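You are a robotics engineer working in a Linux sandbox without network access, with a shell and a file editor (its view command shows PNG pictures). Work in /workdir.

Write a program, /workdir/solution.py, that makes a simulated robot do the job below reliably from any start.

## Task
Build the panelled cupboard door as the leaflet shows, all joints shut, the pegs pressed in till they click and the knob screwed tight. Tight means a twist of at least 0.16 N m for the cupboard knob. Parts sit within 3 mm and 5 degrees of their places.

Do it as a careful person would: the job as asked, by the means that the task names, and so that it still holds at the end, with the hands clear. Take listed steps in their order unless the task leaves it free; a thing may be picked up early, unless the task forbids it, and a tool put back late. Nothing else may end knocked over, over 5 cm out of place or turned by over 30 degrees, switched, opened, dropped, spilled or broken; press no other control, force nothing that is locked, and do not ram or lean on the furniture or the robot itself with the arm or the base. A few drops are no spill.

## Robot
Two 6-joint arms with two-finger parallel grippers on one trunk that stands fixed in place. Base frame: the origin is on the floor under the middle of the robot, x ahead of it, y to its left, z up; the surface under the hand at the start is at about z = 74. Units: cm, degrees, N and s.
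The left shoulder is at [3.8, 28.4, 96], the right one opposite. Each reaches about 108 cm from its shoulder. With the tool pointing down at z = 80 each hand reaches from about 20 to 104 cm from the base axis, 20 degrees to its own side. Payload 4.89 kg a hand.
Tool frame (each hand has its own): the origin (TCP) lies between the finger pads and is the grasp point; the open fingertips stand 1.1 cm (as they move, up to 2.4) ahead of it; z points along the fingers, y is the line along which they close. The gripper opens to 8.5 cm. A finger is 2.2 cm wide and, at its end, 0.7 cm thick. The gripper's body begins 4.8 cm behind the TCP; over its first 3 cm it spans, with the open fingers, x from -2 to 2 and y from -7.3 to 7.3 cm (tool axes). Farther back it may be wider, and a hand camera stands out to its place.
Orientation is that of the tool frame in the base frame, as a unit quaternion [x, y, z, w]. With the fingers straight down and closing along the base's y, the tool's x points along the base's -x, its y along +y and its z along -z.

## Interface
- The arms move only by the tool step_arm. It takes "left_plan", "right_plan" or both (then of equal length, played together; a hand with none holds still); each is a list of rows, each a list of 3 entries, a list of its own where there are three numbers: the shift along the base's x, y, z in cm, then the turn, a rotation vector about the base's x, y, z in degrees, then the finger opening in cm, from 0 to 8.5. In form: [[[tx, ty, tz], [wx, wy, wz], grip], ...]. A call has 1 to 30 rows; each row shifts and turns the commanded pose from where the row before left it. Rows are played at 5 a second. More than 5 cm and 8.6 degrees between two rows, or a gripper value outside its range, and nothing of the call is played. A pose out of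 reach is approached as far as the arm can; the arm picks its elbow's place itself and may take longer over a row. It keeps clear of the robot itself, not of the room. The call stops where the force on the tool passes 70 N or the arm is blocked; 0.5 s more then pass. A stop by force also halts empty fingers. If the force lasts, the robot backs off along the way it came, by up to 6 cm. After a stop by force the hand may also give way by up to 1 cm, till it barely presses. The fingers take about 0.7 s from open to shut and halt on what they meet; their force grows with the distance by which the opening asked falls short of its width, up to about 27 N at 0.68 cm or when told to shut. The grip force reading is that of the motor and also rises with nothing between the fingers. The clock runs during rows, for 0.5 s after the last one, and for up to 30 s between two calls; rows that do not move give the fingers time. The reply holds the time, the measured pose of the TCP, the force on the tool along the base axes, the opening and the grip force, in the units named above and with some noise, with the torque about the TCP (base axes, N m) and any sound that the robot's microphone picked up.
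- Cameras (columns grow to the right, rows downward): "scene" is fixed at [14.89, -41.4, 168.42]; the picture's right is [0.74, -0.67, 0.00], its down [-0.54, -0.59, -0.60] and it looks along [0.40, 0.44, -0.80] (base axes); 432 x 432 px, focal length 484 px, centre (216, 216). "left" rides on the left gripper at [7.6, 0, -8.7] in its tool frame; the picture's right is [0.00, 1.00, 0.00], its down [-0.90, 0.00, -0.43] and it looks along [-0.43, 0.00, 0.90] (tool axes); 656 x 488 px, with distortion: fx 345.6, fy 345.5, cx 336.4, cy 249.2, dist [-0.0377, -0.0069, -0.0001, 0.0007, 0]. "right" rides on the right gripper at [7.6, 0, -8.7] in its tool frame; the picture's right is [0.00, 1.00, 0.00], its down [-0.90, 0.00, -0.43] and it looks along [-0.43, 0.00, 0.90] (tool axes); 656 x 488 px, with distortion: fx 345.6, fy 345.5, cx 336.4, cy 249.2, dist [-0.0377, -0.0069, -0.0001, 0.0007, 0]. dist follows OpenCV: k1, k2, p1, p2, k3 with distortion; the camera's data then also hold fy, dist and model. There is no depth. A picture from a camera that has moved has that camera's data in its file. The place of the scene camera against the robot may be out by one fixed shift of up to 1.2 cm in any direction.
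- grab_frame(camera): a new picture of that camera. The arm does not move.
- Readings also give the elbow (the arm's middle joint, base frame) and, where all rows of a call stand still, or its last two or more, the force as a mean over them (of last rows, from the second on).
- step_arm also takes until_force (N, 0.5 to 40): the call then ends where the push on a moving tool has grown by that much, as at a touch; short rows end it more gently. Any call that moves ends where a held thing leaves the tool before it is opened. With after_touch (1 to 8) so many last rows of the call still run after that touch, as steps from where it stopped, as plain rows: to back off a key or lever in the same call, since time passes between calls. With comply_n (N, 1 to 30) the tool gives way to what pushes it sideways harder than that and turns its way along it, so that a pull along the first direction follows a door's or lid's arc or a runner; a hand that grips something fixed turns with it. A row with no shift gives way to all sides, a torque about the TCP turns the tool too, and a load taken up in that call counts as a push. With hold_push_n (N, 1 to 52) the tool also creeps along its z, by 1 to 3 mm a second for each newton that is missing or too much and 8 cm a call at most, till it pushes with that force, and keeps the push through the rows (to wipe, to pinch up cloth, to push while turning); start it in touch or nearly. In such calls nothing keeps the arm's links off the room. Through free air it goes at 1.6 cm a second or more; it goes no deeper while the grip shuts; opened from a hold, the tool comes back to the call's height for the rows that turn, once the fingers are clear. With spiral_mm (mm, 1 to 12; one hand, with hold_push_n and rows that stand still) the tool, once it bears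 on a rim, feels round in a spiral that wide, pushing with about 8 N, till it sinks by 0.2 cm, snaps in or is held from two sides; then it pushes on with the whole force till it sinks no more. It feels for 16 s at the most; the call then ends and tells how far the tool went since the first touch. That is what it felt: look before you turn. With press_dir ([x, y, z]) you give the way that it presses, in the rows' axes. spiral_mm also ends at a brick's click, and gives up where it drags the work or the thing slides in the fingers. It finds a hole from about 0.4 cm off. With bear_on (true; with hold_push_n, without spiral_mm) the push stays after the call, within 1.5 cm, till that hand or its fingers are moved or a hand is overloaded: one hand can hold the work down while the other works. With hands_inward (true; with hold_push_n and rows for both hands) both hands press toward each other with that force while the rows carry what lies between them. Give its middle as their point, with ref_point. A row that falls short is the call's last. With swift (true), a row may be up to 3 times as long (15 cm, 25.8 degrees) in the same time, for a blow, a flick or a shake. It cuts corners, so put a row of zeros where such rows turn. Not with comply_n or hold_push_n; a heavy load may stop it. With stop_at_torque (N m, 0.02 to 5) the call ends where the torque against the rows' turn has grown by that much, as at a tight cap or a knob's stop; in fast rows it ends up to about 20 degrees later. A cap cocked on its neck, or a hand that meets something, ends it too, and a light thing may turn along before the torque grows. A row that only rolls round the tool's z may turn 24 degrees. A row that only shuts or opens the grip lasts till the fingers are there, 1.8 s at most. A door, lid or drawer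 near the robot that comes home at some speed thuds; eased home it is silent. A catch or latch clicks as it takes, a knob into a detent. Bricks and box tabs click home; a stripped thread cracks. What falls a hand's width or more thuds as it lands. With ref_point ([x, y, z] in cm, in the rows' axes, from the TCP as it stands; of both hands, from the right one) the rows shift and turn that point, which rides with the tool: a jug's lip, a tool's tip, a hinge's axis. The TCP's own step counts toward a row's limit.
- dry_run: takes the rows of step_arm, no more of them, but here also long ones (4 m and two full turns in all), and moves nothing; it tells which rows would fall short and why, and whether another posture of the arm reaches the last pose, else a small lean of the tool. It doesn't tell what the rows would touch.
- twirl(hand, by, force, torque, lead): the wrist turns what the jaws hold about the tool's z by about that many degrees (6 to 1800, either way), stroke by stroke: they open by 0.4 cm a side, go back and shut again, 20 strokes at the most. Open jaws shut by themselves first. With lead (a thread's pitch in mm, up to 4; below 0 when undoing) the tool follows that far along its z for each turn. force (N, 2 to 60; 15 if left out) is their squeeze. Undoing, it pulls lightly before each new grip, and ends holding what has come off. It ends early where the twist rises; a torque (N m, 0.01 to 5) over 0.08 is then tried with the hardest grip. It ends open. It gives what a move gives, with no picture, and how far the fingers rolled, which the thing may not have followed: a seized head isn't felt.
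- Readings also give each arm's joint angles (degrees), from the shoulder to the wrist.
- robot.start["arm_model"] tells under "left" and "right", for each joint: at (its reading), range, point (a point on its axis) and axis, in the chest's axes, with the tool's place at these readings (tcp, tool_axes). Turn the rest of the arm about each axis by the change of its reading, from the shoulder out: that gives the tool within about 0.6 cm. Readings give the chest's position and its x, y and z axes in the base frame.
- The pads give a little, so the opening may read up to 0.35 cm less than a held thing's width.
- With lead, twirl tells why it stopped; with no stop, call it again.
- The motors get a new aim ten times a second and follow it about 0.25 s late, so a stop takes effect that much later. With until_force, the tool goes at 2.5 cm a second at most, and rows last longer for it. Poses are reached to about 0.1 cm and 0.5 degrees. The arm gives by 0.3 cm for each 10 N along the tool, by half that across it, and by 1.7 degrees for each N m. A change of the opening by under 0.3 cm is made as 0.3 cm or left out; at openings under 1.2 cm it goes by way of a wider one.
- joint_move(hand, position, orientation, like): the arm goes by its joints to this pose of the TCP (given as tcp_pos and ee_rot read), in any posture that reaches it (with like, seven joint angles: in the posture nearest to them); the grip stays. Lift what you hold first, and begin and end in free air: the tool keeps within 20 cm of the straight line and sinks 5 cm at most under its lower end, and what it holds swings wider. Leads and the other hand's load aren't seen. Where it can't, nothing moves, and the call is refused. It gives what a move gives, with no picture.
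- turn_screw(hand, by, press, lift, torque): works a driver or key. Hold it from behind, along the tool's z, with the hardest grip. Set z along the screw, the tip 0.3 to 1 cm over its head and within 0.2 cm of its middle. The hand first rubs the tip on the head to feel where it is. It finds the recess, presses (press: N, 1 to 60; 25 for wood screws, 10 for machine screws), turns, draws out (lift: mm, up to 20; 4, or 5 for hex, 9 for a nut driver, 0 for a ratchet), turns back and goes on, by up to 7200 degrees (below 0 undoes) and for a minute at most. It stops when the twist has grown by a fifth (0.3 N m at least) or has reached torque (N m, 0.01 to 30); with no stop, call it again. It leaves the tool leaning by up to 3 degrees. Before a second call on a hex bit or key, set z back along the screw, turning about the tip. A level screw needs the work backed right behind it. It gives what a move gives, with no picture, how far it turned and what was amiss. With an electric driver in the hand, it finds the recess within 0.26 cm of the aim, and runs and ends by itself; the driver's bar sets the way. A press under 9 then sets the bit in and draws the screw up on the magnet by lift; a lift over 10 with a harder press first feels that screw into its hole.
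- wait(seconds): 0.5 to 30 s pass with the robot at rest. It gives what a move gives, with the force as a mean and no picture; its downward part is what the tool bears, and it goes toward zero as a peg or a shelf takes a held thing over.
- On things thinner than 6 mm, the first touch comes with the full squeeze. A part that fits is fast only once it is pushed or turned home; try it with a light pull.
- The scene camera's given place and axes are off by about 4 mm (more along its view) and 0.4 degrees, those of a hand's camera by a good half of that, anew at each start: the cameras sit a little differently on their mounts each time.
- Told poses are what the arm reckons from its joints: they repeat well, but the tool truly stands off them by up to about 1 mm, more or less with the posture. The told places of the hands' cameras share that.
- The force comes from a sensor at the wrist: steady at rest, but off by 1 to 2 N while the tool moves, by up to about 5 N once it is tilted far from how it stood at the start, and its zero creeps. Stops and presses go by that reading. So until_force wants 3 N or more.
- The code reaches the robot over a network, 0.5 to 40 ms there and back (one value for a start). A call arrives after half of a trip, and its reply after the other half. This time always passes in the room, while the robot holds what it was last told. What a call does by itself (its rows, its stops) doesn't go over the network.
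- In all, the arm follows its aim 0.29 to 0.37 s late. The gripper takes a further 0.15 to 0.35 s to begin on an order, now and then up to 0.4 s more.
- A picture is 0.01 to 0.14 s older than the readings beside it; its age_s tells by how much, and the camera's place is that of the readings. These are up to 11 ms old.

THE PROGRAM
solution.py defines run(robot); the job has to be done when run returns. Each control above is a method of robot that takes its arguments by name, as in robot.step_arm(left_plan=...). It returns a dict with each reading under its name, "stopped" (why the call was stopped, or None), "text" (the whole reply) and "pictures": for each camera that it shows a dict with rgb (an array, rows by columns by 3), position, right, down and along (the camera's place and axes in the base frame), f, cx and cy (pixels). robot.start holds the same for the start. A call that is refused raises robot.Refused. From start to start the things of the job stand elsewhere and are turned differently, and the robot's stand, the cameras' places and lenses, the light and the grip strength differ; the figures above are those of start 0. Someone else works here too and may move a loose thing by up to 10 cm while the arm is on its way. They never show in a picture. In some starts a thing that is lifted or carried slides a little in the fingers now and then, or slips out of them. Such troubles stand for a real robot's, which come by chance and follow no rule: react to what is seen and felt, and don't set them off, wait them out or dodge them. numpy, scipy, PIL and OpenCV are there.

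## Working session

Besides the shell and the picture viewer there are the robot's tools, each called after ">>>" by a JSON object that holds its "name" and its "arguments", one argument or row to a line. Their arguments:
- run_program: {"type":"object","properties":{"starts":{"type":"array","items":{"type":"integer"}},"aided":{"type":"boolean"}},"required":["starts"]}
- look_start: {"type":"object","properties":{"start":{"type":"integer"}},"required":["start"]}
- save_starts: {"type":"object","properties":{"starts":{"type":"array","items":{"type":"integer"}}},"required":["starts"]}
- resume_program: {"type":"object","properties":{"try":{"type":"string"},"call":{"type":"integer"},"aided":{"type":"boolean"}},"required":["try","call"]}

Start 0 reads:
clock: 0.0
left_tcp_pos: [65.05, 18.98, 101.97]
left_ee_rot: [0.0, 1.0, 0.0, 0.0]
left_contact_force: [0.0, 0.0, 0.0]
left_moment: [0.0, 0.0, 0.0]
left_opening: 8.52
left_grasp_force: 0.0
left_joint angles: [9.1, 19.3, 0.0, 85.4, 104.7, 90.0, 9.1]
left_elbow: [19.7, 39.1, 136.11]
right_tcp_pos: [61.17, -31.15, 103.23]
right_ee_rot: [0.0, 1.0, 0.0, 0.0]
right_contact_force: [0.0, 0.0, 0.0]
right_moment: [0.0, 0.0, 0.0]
right_opening: 8.52
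right_grasp_force: 0.1
right_joint angles: [-2.7, 9.3, 0.0, 96.3, 105.6, 90.0, -2.7]
right_elbow: [12.9, -41.59, 137.91]
chest position: [0.01, 0.01, 95.99]
chest axes: [[1.0, 0.0004, 0.0], [-0.0004, 1.0, 0.0], [0.0, 0.0, 1.0]]
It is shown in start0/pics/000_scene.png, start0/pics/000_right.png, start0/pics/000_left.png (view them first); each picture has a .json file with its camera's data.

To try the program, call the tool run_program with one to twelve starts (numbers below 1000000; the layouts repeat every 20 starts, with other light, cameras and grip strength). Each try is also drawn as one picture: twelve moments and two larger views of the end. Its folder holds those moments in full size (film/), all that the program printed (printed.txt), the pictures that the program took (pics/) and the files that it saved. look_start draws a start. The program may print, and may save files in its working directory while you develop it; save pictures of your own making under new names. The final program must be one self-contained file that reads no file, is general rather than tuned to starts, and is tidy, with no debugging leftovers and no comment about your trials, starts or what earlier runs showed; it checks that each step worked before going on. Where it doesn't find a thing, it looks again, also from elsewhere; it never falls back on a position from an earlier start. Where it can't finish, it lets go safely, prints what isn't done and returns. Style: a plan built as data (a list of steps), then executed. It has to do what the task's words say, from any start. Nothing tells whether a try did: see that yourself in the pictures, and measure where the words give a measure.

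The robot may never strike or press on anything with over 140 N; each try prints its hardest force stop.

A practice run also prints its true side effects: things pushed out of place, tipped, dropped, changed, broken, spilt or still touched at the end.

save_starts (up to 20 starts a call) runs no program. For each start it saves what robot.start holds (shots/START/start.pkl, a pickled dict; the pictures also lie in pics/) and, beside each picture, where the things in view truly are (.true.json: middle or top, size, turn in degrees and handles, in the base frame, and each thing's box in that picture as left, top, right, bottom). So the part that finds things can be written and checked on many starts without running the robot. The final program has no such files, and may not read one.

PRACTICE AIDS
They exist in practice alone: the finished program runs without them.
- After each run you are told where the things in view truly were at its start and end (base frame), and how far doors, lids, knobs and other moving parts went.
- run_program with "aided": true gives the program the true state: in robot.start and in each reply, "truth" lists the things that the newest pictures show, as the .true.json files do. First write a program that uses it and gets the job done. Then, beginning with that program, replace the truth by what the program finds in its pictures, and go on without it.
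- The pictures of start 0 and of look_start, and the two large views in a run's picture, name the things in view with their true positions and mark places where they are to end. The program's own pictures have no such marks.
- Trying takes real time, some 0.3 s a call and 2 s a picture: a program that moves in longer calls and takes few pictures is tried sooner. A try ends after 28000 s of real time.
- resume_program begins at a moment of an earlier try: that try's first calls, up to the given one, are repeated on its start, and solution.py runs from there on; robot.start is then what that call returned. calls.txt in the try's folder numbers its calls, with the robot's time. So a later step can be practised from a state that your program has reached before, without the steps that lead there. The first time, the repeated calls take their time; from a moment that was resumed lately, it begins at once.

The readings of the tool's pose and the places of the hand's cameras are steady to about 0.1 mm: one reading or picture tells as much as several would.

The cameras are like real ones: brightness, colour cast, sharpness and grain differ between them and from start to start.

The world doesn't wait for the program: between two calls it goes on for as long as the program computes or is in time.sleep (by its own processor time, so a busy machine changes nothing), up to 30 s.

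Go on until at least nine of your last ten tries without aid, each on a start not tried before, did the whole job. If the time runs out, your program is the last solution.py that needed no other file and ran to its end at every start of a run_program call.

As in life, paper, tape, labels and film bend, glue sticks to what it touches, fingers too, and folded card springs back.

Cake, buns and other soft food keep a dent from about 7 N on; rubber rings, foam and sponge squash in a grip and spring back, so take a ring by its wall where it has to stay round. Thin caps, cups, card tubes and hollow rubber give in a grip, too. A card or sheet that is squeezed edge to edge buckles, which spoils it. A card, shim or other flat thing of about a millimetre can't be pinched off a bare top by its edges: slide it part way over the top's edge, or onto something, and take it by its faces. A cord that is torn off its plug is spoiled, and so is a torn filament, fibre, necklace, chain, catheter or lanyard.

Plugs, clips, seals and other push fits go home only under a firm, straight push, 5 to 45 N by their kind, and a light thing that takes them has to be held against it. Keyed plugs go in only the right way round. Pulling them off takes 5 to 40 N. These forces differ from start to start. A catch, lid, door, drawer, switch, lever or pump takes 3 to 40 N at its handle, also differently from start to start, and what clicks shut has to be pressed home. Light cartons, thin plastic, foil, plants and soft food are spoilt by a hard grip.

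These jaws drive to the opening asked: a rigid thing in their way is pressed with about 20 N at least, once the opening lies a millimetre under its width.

```bash
cd /workdir; ls -laR . | head -50; cat start0/pics/*.json; nproc; free -g; python3 -c "import cv2, scipy, numpy; print(cv2.__version__, scipy.__version__, numpy.__version__)"
```

```text
.:
total 16
drwxr-xr-x  4 agent agent 4096 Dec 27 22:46 .
drwxr-xr-x 22 root  root  4096 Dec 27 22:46 ..
drwxr-xr-x  2 agent agent 4096 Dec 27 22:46 pics
drwxr-xr-x  3 agent agent 4096 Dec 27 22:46 start0

./pics:
total 8
drwxr-xr-x 2 agent agent 4096 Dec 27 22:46 .
drwxr-xr-x 4 agent agent 4096 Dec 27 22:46 ..

./start0:
total 12
drwxr-xr-x 3 agent agent 4096 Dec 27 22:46 .
drwxr-xr-x 4 agent agent 4096 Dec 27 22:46 ..
drwxr-xr-x 2 agent agent 4096 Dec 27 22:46 pics

./start0/pics:
total 1268
drwxr-xr-x 2 agent agent   4096 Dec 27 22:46 .
drwxr-xr-x 3 agent agent   4096 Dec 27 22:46 ..
-rw-r--r-- 1 agent agent    274 Jan  1  1970 000_left.json
-rw-r--r-- 1 agent agent 502784 Jan  1  1970 000_left.png
-rw-r--r-- 1 agent agent    274 Jan  1  1970 000_right.json
-rw-r--r-- 1 agent agent 430001 Jan  1  1970 000_right.png
-rw-r--r-- 1 agent agent    194 Jan  1  1970 000_scene.json
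-rw-r--r-- 1 agent agent 343212 Jan  1  1970 000_scene.png
{"position": [57.35, 19.02, 110.53], "right": [-0.0001, 1.0, 0.0008], "down": [0.9027, -0.0002, 0.4304], "along": [0.4304, 0.0007, -0.9027], "f": 345.6, "cx": 336.4, "cy": 249.2, "fy": 345.5, "dist": [-0.0377, -0.0069, -0.0001, 0.0007, 0], "model": "radial", "age_s": 0.033}{"position": [53.59, -31.17, 111.9], "right": [-0.0004, 1.0, 0.0011], "down": [0.9026, -0.0001, 0.4303], "along": [0.4303, 0.0012, -0.9026], "f": 345.6, "cx": 336.4, "cy": 249.2, "fy": 345.5, "dist": [-0.0377, -0.0069, -0.0001, 0.0007, 0], "model": "radial", "age_s": 0.021}{"position": [14.89, -41.4, 168.42], "right": [0.7398, -0.6729, 0.0], "down": [-0.539, -0.5925, -0.5987], "along": [0.4029, 0.4429, -0.801], "f": 483.5, "cx": 216.0, "cy": 216.0, "age_s": 0.019}2
               total        used        free      shared  buff/cache   available
Mem:               3           0           3           0           0           3
Swap:              0           0           0
4.12.0 1.16.1 2.3.5
```

View /workdir/start0/pics/000_scene.png

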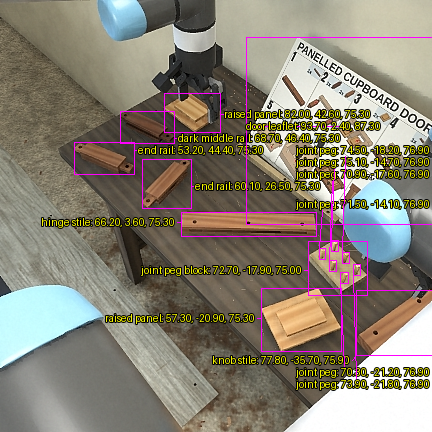

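View /workdir/start0/pics/000_right.png

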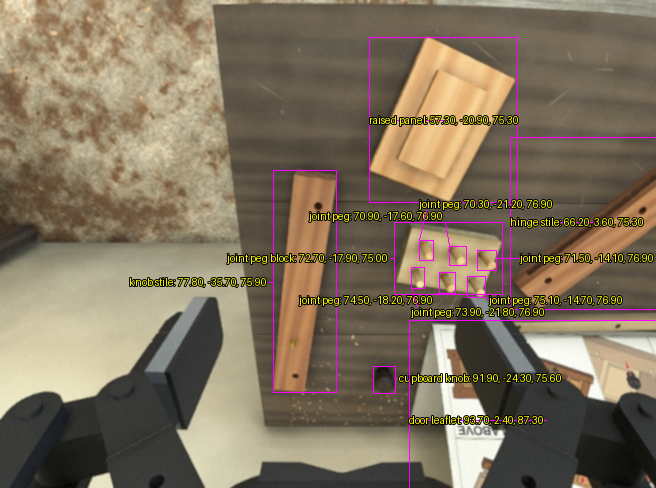

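View /workdir/start0/pics/000_left.png

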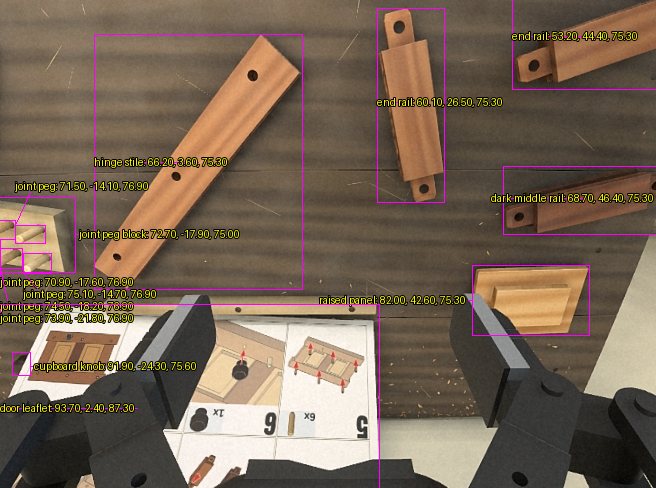

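>>> {"name": "save_starts", "arguments": {
  "starts": [0,1,2,3,4,5,6,7,8,9,10,11,12,13,14,15,16,17,18,19]
}}

```text
shots/0: start.pkl, pics/000_scene.true.json, pics/000_right.true.json, pics/000_left.true.json
shots/1: start.pkl, pics/000_scene.true.json, pics/000_right.true.json, pics/000_left.true.json
shots/2: start.pkl, pics/000_scene.true.json, pics/000_right.true.json, pics/000_left.true.json
shots/3: start.pkl, pics/000_scene.true.json, pics/000_right.true.json, pics/000_left.true.json
shots/4: start.pkl, pics/000_scene.true.json, pics/000_right.true.json, pics/000_left.true.json
shots/5: start.pkl, pics/000_scene.true.json, pics/000_right.true.json, pics/000_left.true.json
shots/6: start.pkl, pics/000_scene.true.json, pics/000_right.true.json, pics/000_left.true.json
shots/7: start.pkl, pics/000_scene.true.json, pics/000_right.true.json, pics/000_left.true.json
shots/8: start.pkl, pics/000_scene.true.json, pics/000_right.true.json, pics/000_left.true.json
shots/9: start.pkl, pics/000_scene.true.json, pics/000_right.true.json, pics/000_left.true.json
shots/10: start.pkl, pics/000_scene.true.json, pics/000_right.true.json, pics/000_left.true.json
shots/11: start.pkl, pics/000_scene.true.json, pics/000_right.true.json, pics/000_left.true.json
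shots/12: start.pkl, pics/000_scene.true.json, pics/000_right.true.json, pics/000_left.true.json
shots/13: start.pkl, pics/000_scene.true.json, pics/000_right.true.json, pics/000_left.true.json
shots/14: start.pkl, pics/000_scene.true.json, pics/000_right.true.json, pics/000_left.true.json
shots/15: start.pkl, pics/000_scene.true.json, pics/000_right.true.json, pics/000_left.true.json
shots/16: start.pkl, pics/000_scene.true.json, pics/000_right.true.json, pics/000_left.true.json
shots/17: start.pkl, pics/000_scene.true.json, pics/000_right.true.json, pics/000_left.true.json
shots/18: start.pkl, pics/000_scene.true.json, pics/000_right.true.json, pics/000_left.true.json
shots/19: start.pkl, pics/000_scene.true.json, pics/000_right.true.json, pics/000_left.true.json
```

>>> {"name": "look_start", "arguments": {
  "start": 1
}}

```text
clock: 0.0
left_tcp_pos: [55.7, 43.2, 109.02]
left_ee_rot: [-0.001, 1.0, 0.0, 0.0]
left_contact_force: [0.0, 0.0, 0.0]
left_moment: [0.0, 0.0, 0.0]
left_opening: 8.51
left_grasp_force: 0.1
left_joint angles: [-17.0, -1.3, 0.0, 98.9, 97.7, 90.0, -16.9]
left_elbow: [5.29, 41.08, 138.52]
right_tcp_pos: [66.46, -14.67, 100.17]
right_ee_rot: [-0.001, 1.0, 0.0, 0.0]
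right_contact_force: [0.0, 0.0, 0.0]
right_moment: [0.0, 0.0, 0.0]
right_opening: 8.51
right_grasp_force: 0.1
right_joint angles: [12.6, 23.9, 0.0, 81.7, 105.5, 90.0, 12.6]
right_elbow: [22.6, -37.51, 134.89]
chest position: [0.01, 0.0, 95.99]
chest axes: [[1.0, 0.0004, 0.0], [-0.0004, 1.0, 0.0], [0.0, 0.0, 1.0]]
pictures: runs/002_start1/pics/000_scene.png, runs/002_start1/pics/000_right.png, runs/002_start1/pics/000_left.png
```

```bash
cd /workdir; ls -R shots/0 runs; cat shots/0/pics/000_scene.true.json; echo; cat shots/0/pics/000_right.true.json; python3 -c "
import pickle
d=pickle.load(open('shots/0/start.pkl','rb'))
for k,v in d.items():
    if k=='pictures':
        for c,p in v.items(): print(c,{a:(b if a!='rgb' else b.shape) for a,b in p.items()})
    else: print(k,v)
"
```

```text
runs:
002_start1

runs/002_start1:
pics

runs/002_start1/pics:
000_left.json
000_left.png
000_right.json
000_right.png
000_scene.json
000_scene.png

shots/0:
pics
start.pkl

shots/0/pics:
000_left.json
000_left.png
000_left.true.json
000_right.json
000_right.png
000_right.true.json
000_scene.json
000_scene.png
000_scene.true.json
{"time_s": 0.0, "things": [{"name": "hinge stile", "centre": [66.2, 3.6, 75.3], "size": [31.0, 4.4, 2.7], "yaw": -44.0, "tilt": 0, "foot_top_z": [74.0, 76.7], "box": [181, 212, 316, 236]}, {"name": "knob stile", "centre": [77.8, -35.7, 75.9], "size": [31.0, 4.4, 3.8], "yaw": 172.0, "tilt": 0, "foot_top_z": [74.0, 77.8], "box": [356, 290, 432, 355]}, {"name": "end rail", "centre": [53.2, 44.4, 75.3], "size": [4.0, 17.6, 2.7], "yaw": -160.0, "tilt": 0, "foot_top_z": [74.0, 76.7], "box": [74, 142, 134, 174]}, {"name": "dark middle rail", "centre": [68.7, 46.4, 75.3], "size": [4.0, 17.6, 2.7], "yaw": 14.0, "tilt": 0, "foot_top_z": [74.0, 76.7], "box": [120, 111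, 174, 143]}, {"name": "end rail", "centre": [60.1, 26.5, 75.3], "size": [4.0, 17.6, 2.7], "yaw": 104.0, "tilt": 0, "foot_top_z": [74.0, 76.7], "box": [142, 159, 191, 208]}, {"name": "raised panel", "centre": [82.0, 42.6, 75.3], "size": [9.7, 13.4, 2.7], "yaw": -178.0, "tilt": 0, "foot_top_z": [74.0, 76.7], "box": [164, 93, 220, 132]}, {"name": "raised panel", "centre": [57.3, -20.9, 75.3], "size": [9.7, 13.4, 2.7], "yaw": -111.0, "tilt": 0, "foot_top_z": [74.0, 76.7], "box": [261, 288, 341, 351]}, {"name": "joint peg", "centre": [71.5, -14.1, 76.9], "size": [0.9, 0.9, 4.3], "yaw": -99.0, "tilt": 0, "foot_top_z": [74.8, 79.1], "box": [319, 248, 325, 259]}, {"name": "joint peg", "centre": [70.9, -17.6, 76.9], "size": [0.9, 0.9, 4.3], "yaw": -99.0, "tilt": 0, "foot_top_z": [74.8, 79.1], "box": [329, 260, 336, 271]}, {"name": "joint peg", "centre": [70.3, -21.2, 76.9], "size": [0.9, 0.9, 4.3], "yaw": -99.0, "tilt": 0, "foot_top_z": [74.8, 79.1], "box": [340, 272, 348, 283]}, {"name": "joint peg", "centre": [75.1, -14.7, 76.9], "size": [0.9, 0.9, 4.3], "yaw": -99.0, "tilt": 0, "foot_top_z": [74.8, 79.1], "box": [331, 240, 338, 251]}, {"name": "joint peg", "centre": [74.5, -18.2, 76.9], "size": [0.9, 0.9, 4.3], "yaw": -99.0, "tilt": 0, "foot_top_z": [74.8, 79.1], "box": [342, 252, 349, 263]}, {"name": "joint peg", "centre": [73.9, -21.8, 76.9], "size": [0.9, 0.9, 4.3], "yaw": -99.0, "tilt": 0, "foot_top_z": [74.8, 79.1], "box": [353, 264, 360, 275]}, {"name": "cupboard knob", "centre": [91.9, -24.3, 75.6], "size": [3.0, 3.0, 3.2], "yaw": -133.0, "tilt": 0, "foot_top_z": [74.0, 77.2]}, {"name": "joint peg block", "centre": [72.7, -17.9, 75.0], "size": [10.8, 7.2, 2.0], "yaw": -99.0, "tilt": 0, "foot_top_z": [74.0, 76.0], "box": [308, 241, 367, 295]}, {"name": "door leaflet", "centre":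 [93.7, 2.4, 87.3], "size": [42.0, 19.3, 26.5], "yaw": -93.0, "tilt": 0, "foot_top_z": [74.0, 100.5], "box": [246, 37, 432, 224]}]}
{"time_s": 0.0, "things": [{"name": "hinge stile", "centre": [66.2, 3.6, 75.3], "size": [31.0, 4.4, 2.7], "yaw": -44.0, "tilt": 0, "foot_top_z": [74.0, 76.7], "box": [510, 137, 687, 309]}, {"name": "knob stile", "centre": [77.8, -35.7, 75.9], "size": [31.0, 4.4, 3.8], "yaw": 172.0, "tilt": 0, "foot_top_z": [74.0, 77.8], "box": [273, 170, 336, 392]}, {"name": "end rail", "centre": [53.2, 44.4, 75.3], "size": [4.0, 17.6, 2.7], "yaw": -160.0, "tilt": 0, "foot_top_z": [74.0, 76.7]}, {"name": "dark middle rail", "centre": [68.7, 46.4, 75.3], "size": [4.0, 17.6, 2.7], "yaw": 14.0, "tilt": 0, "foot_top_z": [74.0, 76.7]}, {"name": "end rail", "centre": [60.1, 26.5, 75.3], "size": [4.0, 17.6, 2.7], "yaw": 104.0, "tilt": 0, "foot_top_z": [74.0, 76.7]}, {"name": "raised panel", "centre": [82.0, 42.6, 75.3], "size": [9.7, 13.4, 2.7], "yaw": -178.0, "tilt": 0, "foot_top_z": [74.0, 76.7]}, {"name": "raised panel", "centre": [57.3, -20.9, 75.3], "size": [9.7, 13.4, 2.7], "yaw": -111.0, "tilt": 0, "foot_top_z": [74.0, 76.7], "box": [369, 37, 517, 202]}, {"name": "joint peg", "centre": [71.5, -14.1, 76.9], "size": [0.9, 0.9, 4.3], "yaw": -99.0, "tilt": 0, "foot_top_z": [74.8, 79.1], "box": [477, 250, 496, 270]}, {"name": "joint peg", "centre": [70.9, -17.6, 76.9], "size": [0.9, 0.9, 4.3], "yaw": -99.0, "tilt": 0, "foot_top_z": [74.8, 79.1], "box": [449, 246, 466, 265]}, {"name": "joint peg", "centre": [70.3, -21.2, 76.9], "size": [0.9, 0.9, 4.3], "yaw": -99.0, "tilt": 0, "foot_top_z": [74.8, 79.1], "box": [419, 240, 433, 260]}, {"name": "joint peg", "centre": [75.1, -14.7, 76.9], "size": [0.9, 0.9, 4.3], "yaw": -99.0, "tilt": 0, "foot_top_z": [74.8, 79.1], "box":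 [467, 276, 485, 297]}, {"name": "joint peg", "centre": [74.5, -18.2, 76.9], "size": [0.9, 0.9, 4.3], "yaw": -99.0, "tilt": 0, "foot_top_z": [74.8, 79.1], "box": [439, 272, 455, 293]}, {"name": "joint peg", "centre": [73.9, -21.8, 76.9], "size": [0.9, 0.9, 4.3], "yaw": -99.0, "tilt": 0, "foot_top_z": [74.8, 79.1], "box": [411, 267, 424, 288]}, {"name": "cupboard knob", "centre": [91.9, -24.3, 75.6], "size": [3.0, 3.0, 3.2], "yaw": -133.0, "tilt": 0, "foot_top_z": [74.0, 77.2], "box": [373, 366, 395, 393]}, {"name": "joint peg block", "centre": [72.7, -17.9, 75.0], "size": [10.8, 7.2, 2.0], "yaw": -99.0, "tilt": 0, "foot_top_z": [74.0, 76.0], "box": [394, 222, 502, 294]}, {"name": "door leaflet", "centre": [93.7, 2.4, 87.3], "size": [42.0, 19.3, 26.5], "yaw": -93.0, "tilt": 0, "foot_top_z": [74.0, 100.5], "box": [409, 320, 687, 517]}]}stopped None
text clock: 0.0
left_tcp_pos: [65.05, 18.98, 101.97]
left_ee_rot: [0.0, 1.0, 0.0, 0.0]
left_contact_force: [0.0, 0.0, 0.0]
left_moment: [0.0, 0.0, 0.0]
left_opening: 8.52
left_grasp_force: 0.0
left_joint angles: [9.1, 19.3, 0.0, 85.4, 104.7, 90.0, 9.1]
left_elbow: [19.7, 39.1, 136.11]
right_tcp_pos: [61.17, -31.15, 103.23]
right_ee_rot: [0.0, 1.0, 0.0, 0.0]
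right_contact_force: [0.0, 0.0, 0.0]
right_moment: [0.0, 0.0, 0.0]
right_opening: 8.52
right_grasp_force: 0.1
right_joint angles: [-2.7, 9.3, 0.0, 96.3, 105.6, 90.0, -2.7]
right_elbow: [12.9, -41.59, 137.91]
chest position: [0.01, 0.01, 95.99]
chest axes: [[1.0, 0.0004, 0.0], [-0.0004, 1.0, 0.0], [0.0, 0.0, 1.0]]
clock 0.0
left_tcp_pos [65.05, 18.98, 101.97]
left_ee_rot [0.0, 1.0, 0.0, 0.0]
left_contact_force [0.0, 0.0, 0.0]
left_moment [0.0, 0.0, 0.0]
left_opening 8.52
left_grasp_force 0.0
left_joint angles [9.1, 19.3, 0.0, 85.4, 104.7, 90.0, 9.1]
left_elbow [19.7, 39.1, 136.11]
right_tcp_pos [61.17, -31.15, 103.23]
right_ee_rot [0.0, 1.0, 0.0, 0.0]
right_contact_force [0.0, 0.0, 0.0]
right_moment [0.0, 0.0, 0.0]
right_opening 8.52
right_grasp_force 0.1
right_joint angles [-2.7, 9.3, 0.0, 96.3, 105.6, 90.0, -2.7]
right_elbow [12.9, -41.59, 137.91]
chest position [0.01, 0.01, 95.99]
chest axes [[1.0, 0.0004, 0.0], [-0.0004, 1.0, 0.0], [0.0, 0.0, 1.0]]
scene {'position': array([ 14.89, -41.4 , 168.42]), 'right': array([ 0.7398, -0.6729,  0.    ]), 'down': array([-0.539 , -0.5925, -0.5987]), 'along': array([ 0.4029,  0.4429, -0.801 ]), 'f': 483.5, 'cx': 216.0, 'cy': 216.0, 'age_s': 0.019, 'rgb': (432, 432, 3)}
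right {'position': array([ 53.59, -31.17, 111.9 ]), 'right': array([-4.0e-04,  1.0e+00,  1.1e-03]), 'down': array([ 9.026e-01, -1.000e-04,  4.303e-01]), 'along': array([ 0.4303,  0.0012, -0.9026]), 'f': 345.6, 'cx': 336.4, 'cy': 249.2, 'fy': 345.5, 'dist': array([-0.0377, -0.0069, -0.0001,  0.0007,  0.    ]), 'model': 'radial', 'age_s': 0.021, 'rgb': (488, 656, 3)}
left {'position': array([ 57.35,  19.02, 110.53]), 'right': array([-1.e-04,  1.e+00,  8.e-04]), 'down': array([ 9.027e-01, -2.000e-04,  4.304e-01]), 'along': array([ 4.304e-01,  7.000e-04, -9.027e-01]), 'f': 345.6, 'cx': 336.4, 'cy': 249.2, 'fy': 345.5, 'dist': array([-0.0377, -0.0069, -0.0001,  0.0007,  0.    ]), 'model': 'radial', 'age_s': 0.033, 'rgb': (488, 656, 3)}
arm_model {'left': {'at': [9.12, 19.27, 0.0, 85.43, 104.71, 90.0, 9.13], 'range': [[-170.0, 170.0], [-95.0, 112.0], [0.0, 0.0], [2.0, 164.0], [-66.0, 273.0], [-170.0, 170.0], [-175.0, 175.0]], 'point': [[6.0, 42.0, 0.0], [3.81, 28.37, 0.0], [3.81, 28.37, 0.0], [19.74, 39.09, 40.12], [57.17, 33.08, 30.18], [55.16, 20.54, 30.18], [65.04, 18.95, 20.18]], 'axis': [[0.0, 0.0, -1.0], [0.1585, 0.9874, 0.0], [0.0, 0.0, 0.0], [0.1585, 0.9874, 0.0], [-0.1585, -0.9874, 0.0], [0.9874, -0.1585, 0.0002], [-0.0002, 0.0, 1.0]], 'slides': [False, False, False, False, False, False, False], 'tcp': [65.04, 18.95, 5.97], 'tool_axes': [[-1.0, -0.0002, -0.0002], [-0.0002, 1.0, 0.0], [0.0002, 0.0, -1.0]]}, 'right': {'at': [-2.71, 9.26, 0.0, 96.28, 105.55, 89.96, -2.73], 'range': [[-170.0, 170.0], [-95.0, 112.0], [0.0, 0.0], [2.0, 164.0], [-66.0, 273.0], [-170.0, 170.0], [-175.0, 175.0]], 'point': [[6.0, -42.0, 0.0], [6.65, -28.22, 0.0], [6.65, -28.22, 0.0], [12.87, -41.62, 41.95], [50.59, -43.41, 31.44], [51.19, -30.72, 31.44], [61.18, -31.19, 21.44]], 'axis': [[0.0,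 0.0, 1.0], [0.0472, 0.9989, 0.0], [0.0, 0.0, 0.0], [0.0472, 0.9989, 0.0], [-0.0472, -0.9989, 0.0], [-0.9989, 0.0472, -0.0001], [0.0001, 0.0006, -1.0]], 'slides': [False, False, False, False, False, False, False], 'tcp': [61.18, -31.18, 7.24], 'tool_axes': [[-1.0, -0.0005, -0.0001], [-0.0005, 1.0, 0.0006], [0.0001, 0.0006, -1.0]]}}
```

View /workdir/runs/002_start1/pics/000_scene.png

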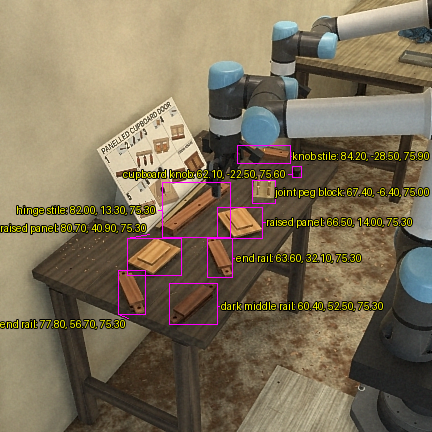

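```bash
cd /workdir; mkdir -p dev view; cat > dev/layouts.py <<'E'
import json,pickle,numpy as np,cv2
def truth(s):
    T={}
    for c in ['scene','left','right']:
        for t in json.load(open(f'shots/{s}/pics/000_{c}.true.json'))['things']:
            T[(t['name'],tuple(t['centre']))]=t
    return list(T.values())
if __name__=='__main__':
    tiles=[]
    for s in range(20):
        T=truth(s); d=pickle.load(open(f'shots/{s}/start.pkl','rb'))
        im=np.full((260,450,3),255,np.uint8)
        P=lambda x,y:(int(225-y*3),int(360-x*3))
        print('start',s,len(T),d['left_tcp_pos'],d['right_tcp_pos'],d['pictures']['scene']['position'],d['chest position'])
        for t in T:
            if t['name']!='joint peg': print('   ',t['name'],t['centre'],t['size'],t['yaw'],t['tilt'],t['foot_top_z'])
            a=np.radians(t['yaw']);R=np.array([[np.cos(a),-np.sin(a)],[np.sin(a),np.cos(a)]])
            pts=np.array([P(*(np.array(t['centre'][:2])+R@np.array([i*t['size'][0]/2,j*t['size'][1]/2]))) for i,j in [(1,1),(1,-1),(-1,-1),(-1,1)]])
            col={'hinge stile':(255,0,0),'knob stile':(0,0,255),'end rail':(0,160,0),'dark middle rail':(0,0,0),'raised panel':(0,160,200)}.get(t['name'],(160,0,160))
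            cv2.polylines(im,[pts],True,col,1)
            cv2.line(im,P(*t['centre'][:2]),P(*(np.array(t['centre'][:2])+R@[0,4])),col,1)
        for x in range(40,121,20): cv2.putText(im,str(x),P(x,74),0,.3,(0,0,0))
        for y in range(-60,61,20): cv2.putText(im,str(y),P(36,y),0,.3,(0,0,0))
        cv2.putText(im,str(s),(200,15),0,.5,(0,0,0)); im[-1]=0; im[:,-1]=0
        tiles.append(im)
    cv2.imwrite('view/layouts.png',np.vstack([np.hstack(tiles[i*4:i*4+4]) for i in range(5)]))
    sc=[cv2.imread(f'shots/{s}/pics/000_scene.png') for s in range(20)]
    print(set(x.shape for x in sc))
    sc=[cv2.resize(x,(432,432)) for x in sc]
    cv2.imwrite('view/scenes.png',np.vstack([np.hstack(sc[i*5:i*5+5]) for i in range(4)]))
E
python3 dev/layouts.py > view/layouts.txt; head -60 view/layouts.txt; grep start view/layouts.txt; tail -1 view/layouts.txt; awk '{$1=$1};1' view/layouts.txt | grep -v start | sed -E 's/^([a-z ]+) \[[^]]*\] (\[[^]]*\]) [^ ]+ (.*)/\1 \2 \3/' | sort | uniq -c
```

```text
start 0 16 [65.05, 18.98, 101.97] [61.17, -31.15, 103.23] [ 14.89 -41.4  168.42] [0.01, 0.01, 95.99]
    hinge stile [66.2, 3.6, 75.3] [31.0, 4.4, 2.7] -44.0 0 [74.0, 76.7]
    knob stile [77.8, -35.7, 75.9] [31.0, 4.4, 3.8] 172.0 0 [74.0, 77.8]
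    end rail [53.2, 44.4, 75.3] [4.0, 17.6, 2.7] -160.0 0 [74.0, 76.7]
    dark middle rail [68.7, 46.4, 75.3] [4.0, 17.6, 2.7] 14.0 0 [74.0, 76.7]
    end rail [60.1, 26.5, 75.3] [4.0, 17.6, 2.7] 104.0 0 [74.0, 76.7]
    raised panel [82.0, 42.6, 75.3] [9.7, 13.4, 2.7] -178.0 0 [74.0, 76.7]
    raised panel [57.3, -20.9, 75.3] [9.7, 13.4, 2.7] -111.0 0 [74.0, 76.7]
    cupboard knob [91.9, -24.3, 75.6] [3.0, 3.0, 3.2] -133.0 0 [74.0, 77.2]
    joint peg block [72.7, -17.9, 75.0] [10.8, 7.2, 2.0] -99.0 0 [74.0, 76.0]
    door leaflet [93.7, 2.4, 87.3] [42.0, 19.3, 26.5] -93.0 0 [74.0, 100.5]
start 1 15 [55.7, 43.2, 109.02] [66.46, -14.67, 100.17] [ -1.79 150.63 186.79] [0.01, 0.0, 95.99]
    hinge stile [82.0, 13.3, 75.3] [31.0, 4.4, 2.7] -97.0 0 [74.0, 76.7]
    knob stile [84.2, -28.5, 75.9] [31.0, 4.4, 3.8] 9.0 0 [74.0, 77.8]
    end rail [63.6, 32.1, 75.3] [4.0, 17.6, 2.7] -135.0 0 [74.0, 76.7]
    dark middle rail [60.4, 52.5, 75.3] [4.0, 17.6, 2.7] 171.0 0 [74.0, 76.7]
    end rail [77.8, 56.7, 75.3] [4.0, 17.6, 2.7] -128.0 0 [74.0, 76.7]
    raised panel [80.7, 40.9, 75.3] [9.7, 13.4, 2.7] 175.0 0 [74.0, 76.7]
    raised panel [66.5, 14.0, 75.3] [9.7, 13.4, 2.7] 52.0 0 [74.0, 76.7]
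    cupboard knob [62.1, -22.5, 75.6] [3.0, 3.0, 3.2] 146.0 0 [74.0, 77.2]
    joint peg block [67.4, -6.4, 75.0] [10.8, 7.2, 2.0] -68.0 0 [74.0, 76.0]
start 2 16 [55.45, 7.94, 106.68] [66.47, -35.21, 106.63] [  9.43  63.47 150.18] [0.01, -0.01, 95.99]
    hinge stile [68.0, -0.1, 75.3] [31.0, 4.4, 2.7] -91.0 0 [74.0, 76.7]
    knob stile [57.0, -43.2, 75.9] [31.0, 4.4, 3.8] -178.0 0 [74.0, 77.8]
    end rail [53.5, 2.8, 75.3] [4.0, 17.6, 2.7] 144.0 0 [74.0, 76.7]
    dark middle rail [46.0, 22.6, 75.3] [4.0, 17.6, 2.7] 33.0 0 [74.0, 76.7]
    end rail [48.7, 43.6, 75.3] [4.0, 17.6, 2.7] -104.0 0 [74.0, 76.7]
    raised panel [80.0, 38.8, 75.3] [9.7, 13.4, 2.7] -68.0 0 [74.0, 76.7]
    raised panel [49.2, -24.0, 75.3] [9.7, 13.4, 2.7] -81.0 0 [74.0, 76.7]
    cupboard knob [46.2, -9.6, 75.6] [3.0, 3.0, 3.2] 9.0 0 [74.0, 77.2]
    joint peg block [69.2, -26.3, 75.0] [10.8, 7.2, 2.0] -113.0 0 [74.0, 76.0]
    door leaflet [84.6, 3.1, 87.3] [42.0, 19.3, 26.5] -90.0 0 [74.0, 100.5]
start 3 15 [62.07, 18.38, 108.02] [67.51, -42.59, 107.27] [ 35.26 -13.96 182.1 ] [-0.0, 0.01, 96.0]
    hinge stile [77.5, 1.3, 75.3] [31.0, 4.4, 2.7] -91.0 0 [74.0, 76.7]
    knob stile [72.1, -40.8, 75.9] [31.0, 4.4, 3.8] 178.0 0 [74.0, 77.8]
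    end rail [57.6, 21.6, 75.3] [4.0, 17.6, 2.7] -117.0 0 [74.0, 76.7]
    dark middle rail [64.7, 36.8, 75.3] [4.0, 17.6, 2.7] -100.0 0 [74.0, 76.7]
    end rail [63.5, 3.8, 75.3] [4.0, 17.6, 2.7] 139.0 0 [74.0, 76.7]
    raised panel [74.4, 23.8, 75.3] [9.7, 13.4, 2.7] 90.0 0 [74.0, 76.7]
    raised panel [64.3, -16.4, 75.3] [9.7, 13.4, 2.7] -175.0 0 [74.0, 76.7]
    cupboard knob [50.8, -26.6, 75.6] [3.0, 3.0, 3.2] -130.0 0 [74.0, 77.2]
    joint peg block [78.1, -28.7, 75.0] [10.8, 7.2, 2.0] -88.0 0 [74.0, 76.0]
start 4 15 [58.72, 33.47, 102.33] [64.31, -23.97, 103.37] [ 34.72  92.53 141.72] [0.0, 0.0, 96.0]
    hinge stile [77.8, 9.7, 75.3] [31.0, 4.4, 2.7] -91.0 0 [74.0, 76.7]
    knob stile [71.5, -27.9, 75.9] [31.0, 4.4, 3.8] 10.0 0 [74.0, 77.8]
    end rail [62.5, 15.1, 75.3] [4.0, 17.6, 2.7] 71.0 0 [74.0, 76.7]
    dark middle rail [70.4, 30.6, 75.3] [4.0, 17.6, 2.7] 4.0 0 [74.0, 76.7]
    end rail [59.8, 53.5, 75.3] [4.0, 17.6, 2.7] -122.0 0 [74.0, 76.7]
    raised panel [82.0, 47.5, 75.3] [9.7, 13.4, 2.7] -97.0 0 [74.0, 76.7]
    raised panel [64.4, -1.9, 75.3] [9.7, 13.4, 2.7] 78.0 0 [74.0, 76.7]
    cupboard knob [53.6, -17.3, 75.6] [3.0, 3.0, 3.2] 33.0 0 [74.0, 77.2]
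    joint peg block [70.7, -15.8, 75.0] [10.8, 7.2, 2.0] -86.0 0 [74.0, 76.0]
start 5 16 [53.43, 16.73, 108.87] [66.08, -38.51, 108.0] [   8.4  -110.06  162.02] [0.0, -0.01, 95.99]
    hinge stile [69.4, -3.0, 75.3] [31.0, 4.4, 2.7] -90.0 0 [74.0, 76.7]
    knob stile [62.3, -44.6, 75.9] [31.0, 4.4, 3.8] -174.0 0 [74.0, 77.8]
    end rail [50.8, 10.2, 75.3] [4.0, 17.6, 2.7] 52.0 0 [74.0, 76.7]
    dark middle rail [55.9, 30.0, 75.3] [4.0, 17.6, 2.7] -89.0 0 [74.0, 76.7]
    end rail [49.7, 38.8, 75.3] [4.0, 17.6, 2.7] 74.0 0 [74.0, 76.7]
    raised panel [54.9, -8.6, 75.3] [9.7, 13.4, 2.7] 57.0 0 [74.0, 76.7]
    raised panel [47.0, -27.6, 75.3] [9.7, 13.4, 2.7] 166.0 0 [74.0, 76.7]
start 0 16 [65.05, 18.98, 101.97] [61.17, -31.15, 103.23] [ 14.89 -41.4  168.42] [0.01, 0.01, 95.99]
start 1 15 [55.7, 43.2, 109.02] [66.46, -14.67, 100.17] [ -1.79 150.63 186.79] [0.01, 0.0, 95.99]
start 2 16 [55.45, 7.94, 106.68] [66.47, -35.21, 106.63] [  9.43  63.47 150.18] [0.01, -0.01, 95.99]
start 3 15 [62.07, 18.38, 108.02] [67.51, -42.59, 107.27] [ 35.26 -13.96 182.1 ] [-0.0, 0.01, 96.0]
start 4 15 [58.72, 33.47, 102.33] [64.31, -23.97, 103.37] [ 34.72  92.53 141.72] [0.0, 0.0, 96.0]
start 5 16 [53.43, 16.73, 108.87] [66.08, -38.51, 108.0] [   8.4  -110.06  162.02] [0.0, -0.01, 95.99]
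start 6 16 [68.09, 32.78, 100.41] [57.02, -23.43, 101.67] [ 37.52  -4.96 184.8 ] [0.0, -0.0, 95.99]
start 7 15 [60.65, 20.92, 104.65] [63.62, -29.61, 106.14] [ -5.91 126.52 181.28] [-0.0, -0.01, 96.0]
start 8 16 [65.66, 24.34, 106.44] [61.49, -30.27, 103.85] [ 21.8  -41.66 170.1 ] [-0.0, 0.01, 96.0]
start 9 15 [52.59, 19.48, 108.42] [54.64, -24.6, 100.09] [ 43.22  79.   152.89] [0.0, 0.01, 96.01]
start 10 16 [52.7, 19.09, 107.69] [57.38, -22.03, 102.57] [ 22.85  75.07 144.9 ] [0.01, 0.01, 96.01]
start 11 15 [55.24, 9.61, 108.45] [46.35, -38.63, 104.03] [ 22.49  64.89 145.05] [0.01, -0.0, 95.98]
start 12 15 [53.72, 15.99, 107.4] [67.41, -34.22, 103.99] [ 43.51  74.45 147.73] [0.01, 0.02, 95.99]
start 13 15 [59.56, 14.29, 107.38] [63.04, -48.78, 106.83] [ 18.28 -53.81 168.01] [0.01, 0.01, 95.99]
start 14 16 [61.04, 19.31, 104.9] [70.0, -35.82, 98.91] [ 29.83 -18.07 184.53] [0.03, 0.0, 95.99]
start 15 15 [50.54, 24.18, 106.37] [52.43, -28.46, 99.22] [ 45.07 -49.43 166.19] [-0.01, -0.01, 96.0]
start 16 15 [53.67, 16.22, 104.4] [64.04, -38.68, 101.08] [ 41.24  77.63 141.3 ] [-0.0, 0.02, 96.0]
start 17 16 [68.6, 21.47, 100.73] [67.3, -39.7, 101.44] [ -6.51  98.98 157.15] [0.0, -0.01, 96.0]
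start 18 16 [57.76, 15.28, 103.94] [60.02, -34.7, 100.12] [ 28.72 -10.88 190.48] [0.0, 0.01, 96.01]
start 19 15 [64.12, 8.69, 100.18] [59.42, -52.61, 99.16] [ 21.06 -88.36 109.97] [-0.01, -0.0, 95.99]
{(432, 432, 3)}
     20 cupboard knob [3.0, 3.0, 3.2] 0 [74.0, 77.2]
     20 dark middle rail [4.0, 17.6, 2.7] 0 [74.0, 76.7]
      9 door leaflet [42.0, 19.3, 26.5] 0 [74.0, 100.5]
     40 end rail [4.0, 17.6, 2.7] 0 [74.0, 76.7]
     20 hinge stile [31.0, 4.4, 2.7] 0 [74.0, 76.7]
     20 joint peg block [10.8, 7.2, 2.0] 0 [74.0, 76.0]
     20 knob stile [31.0, 4.4, 3.8] 0 [74.0, 77.8]
     40 raised panel [9.7, 13.4, 2.7] 0 [74.0, 76.7]
      1 {(432, 432, 3)}
```

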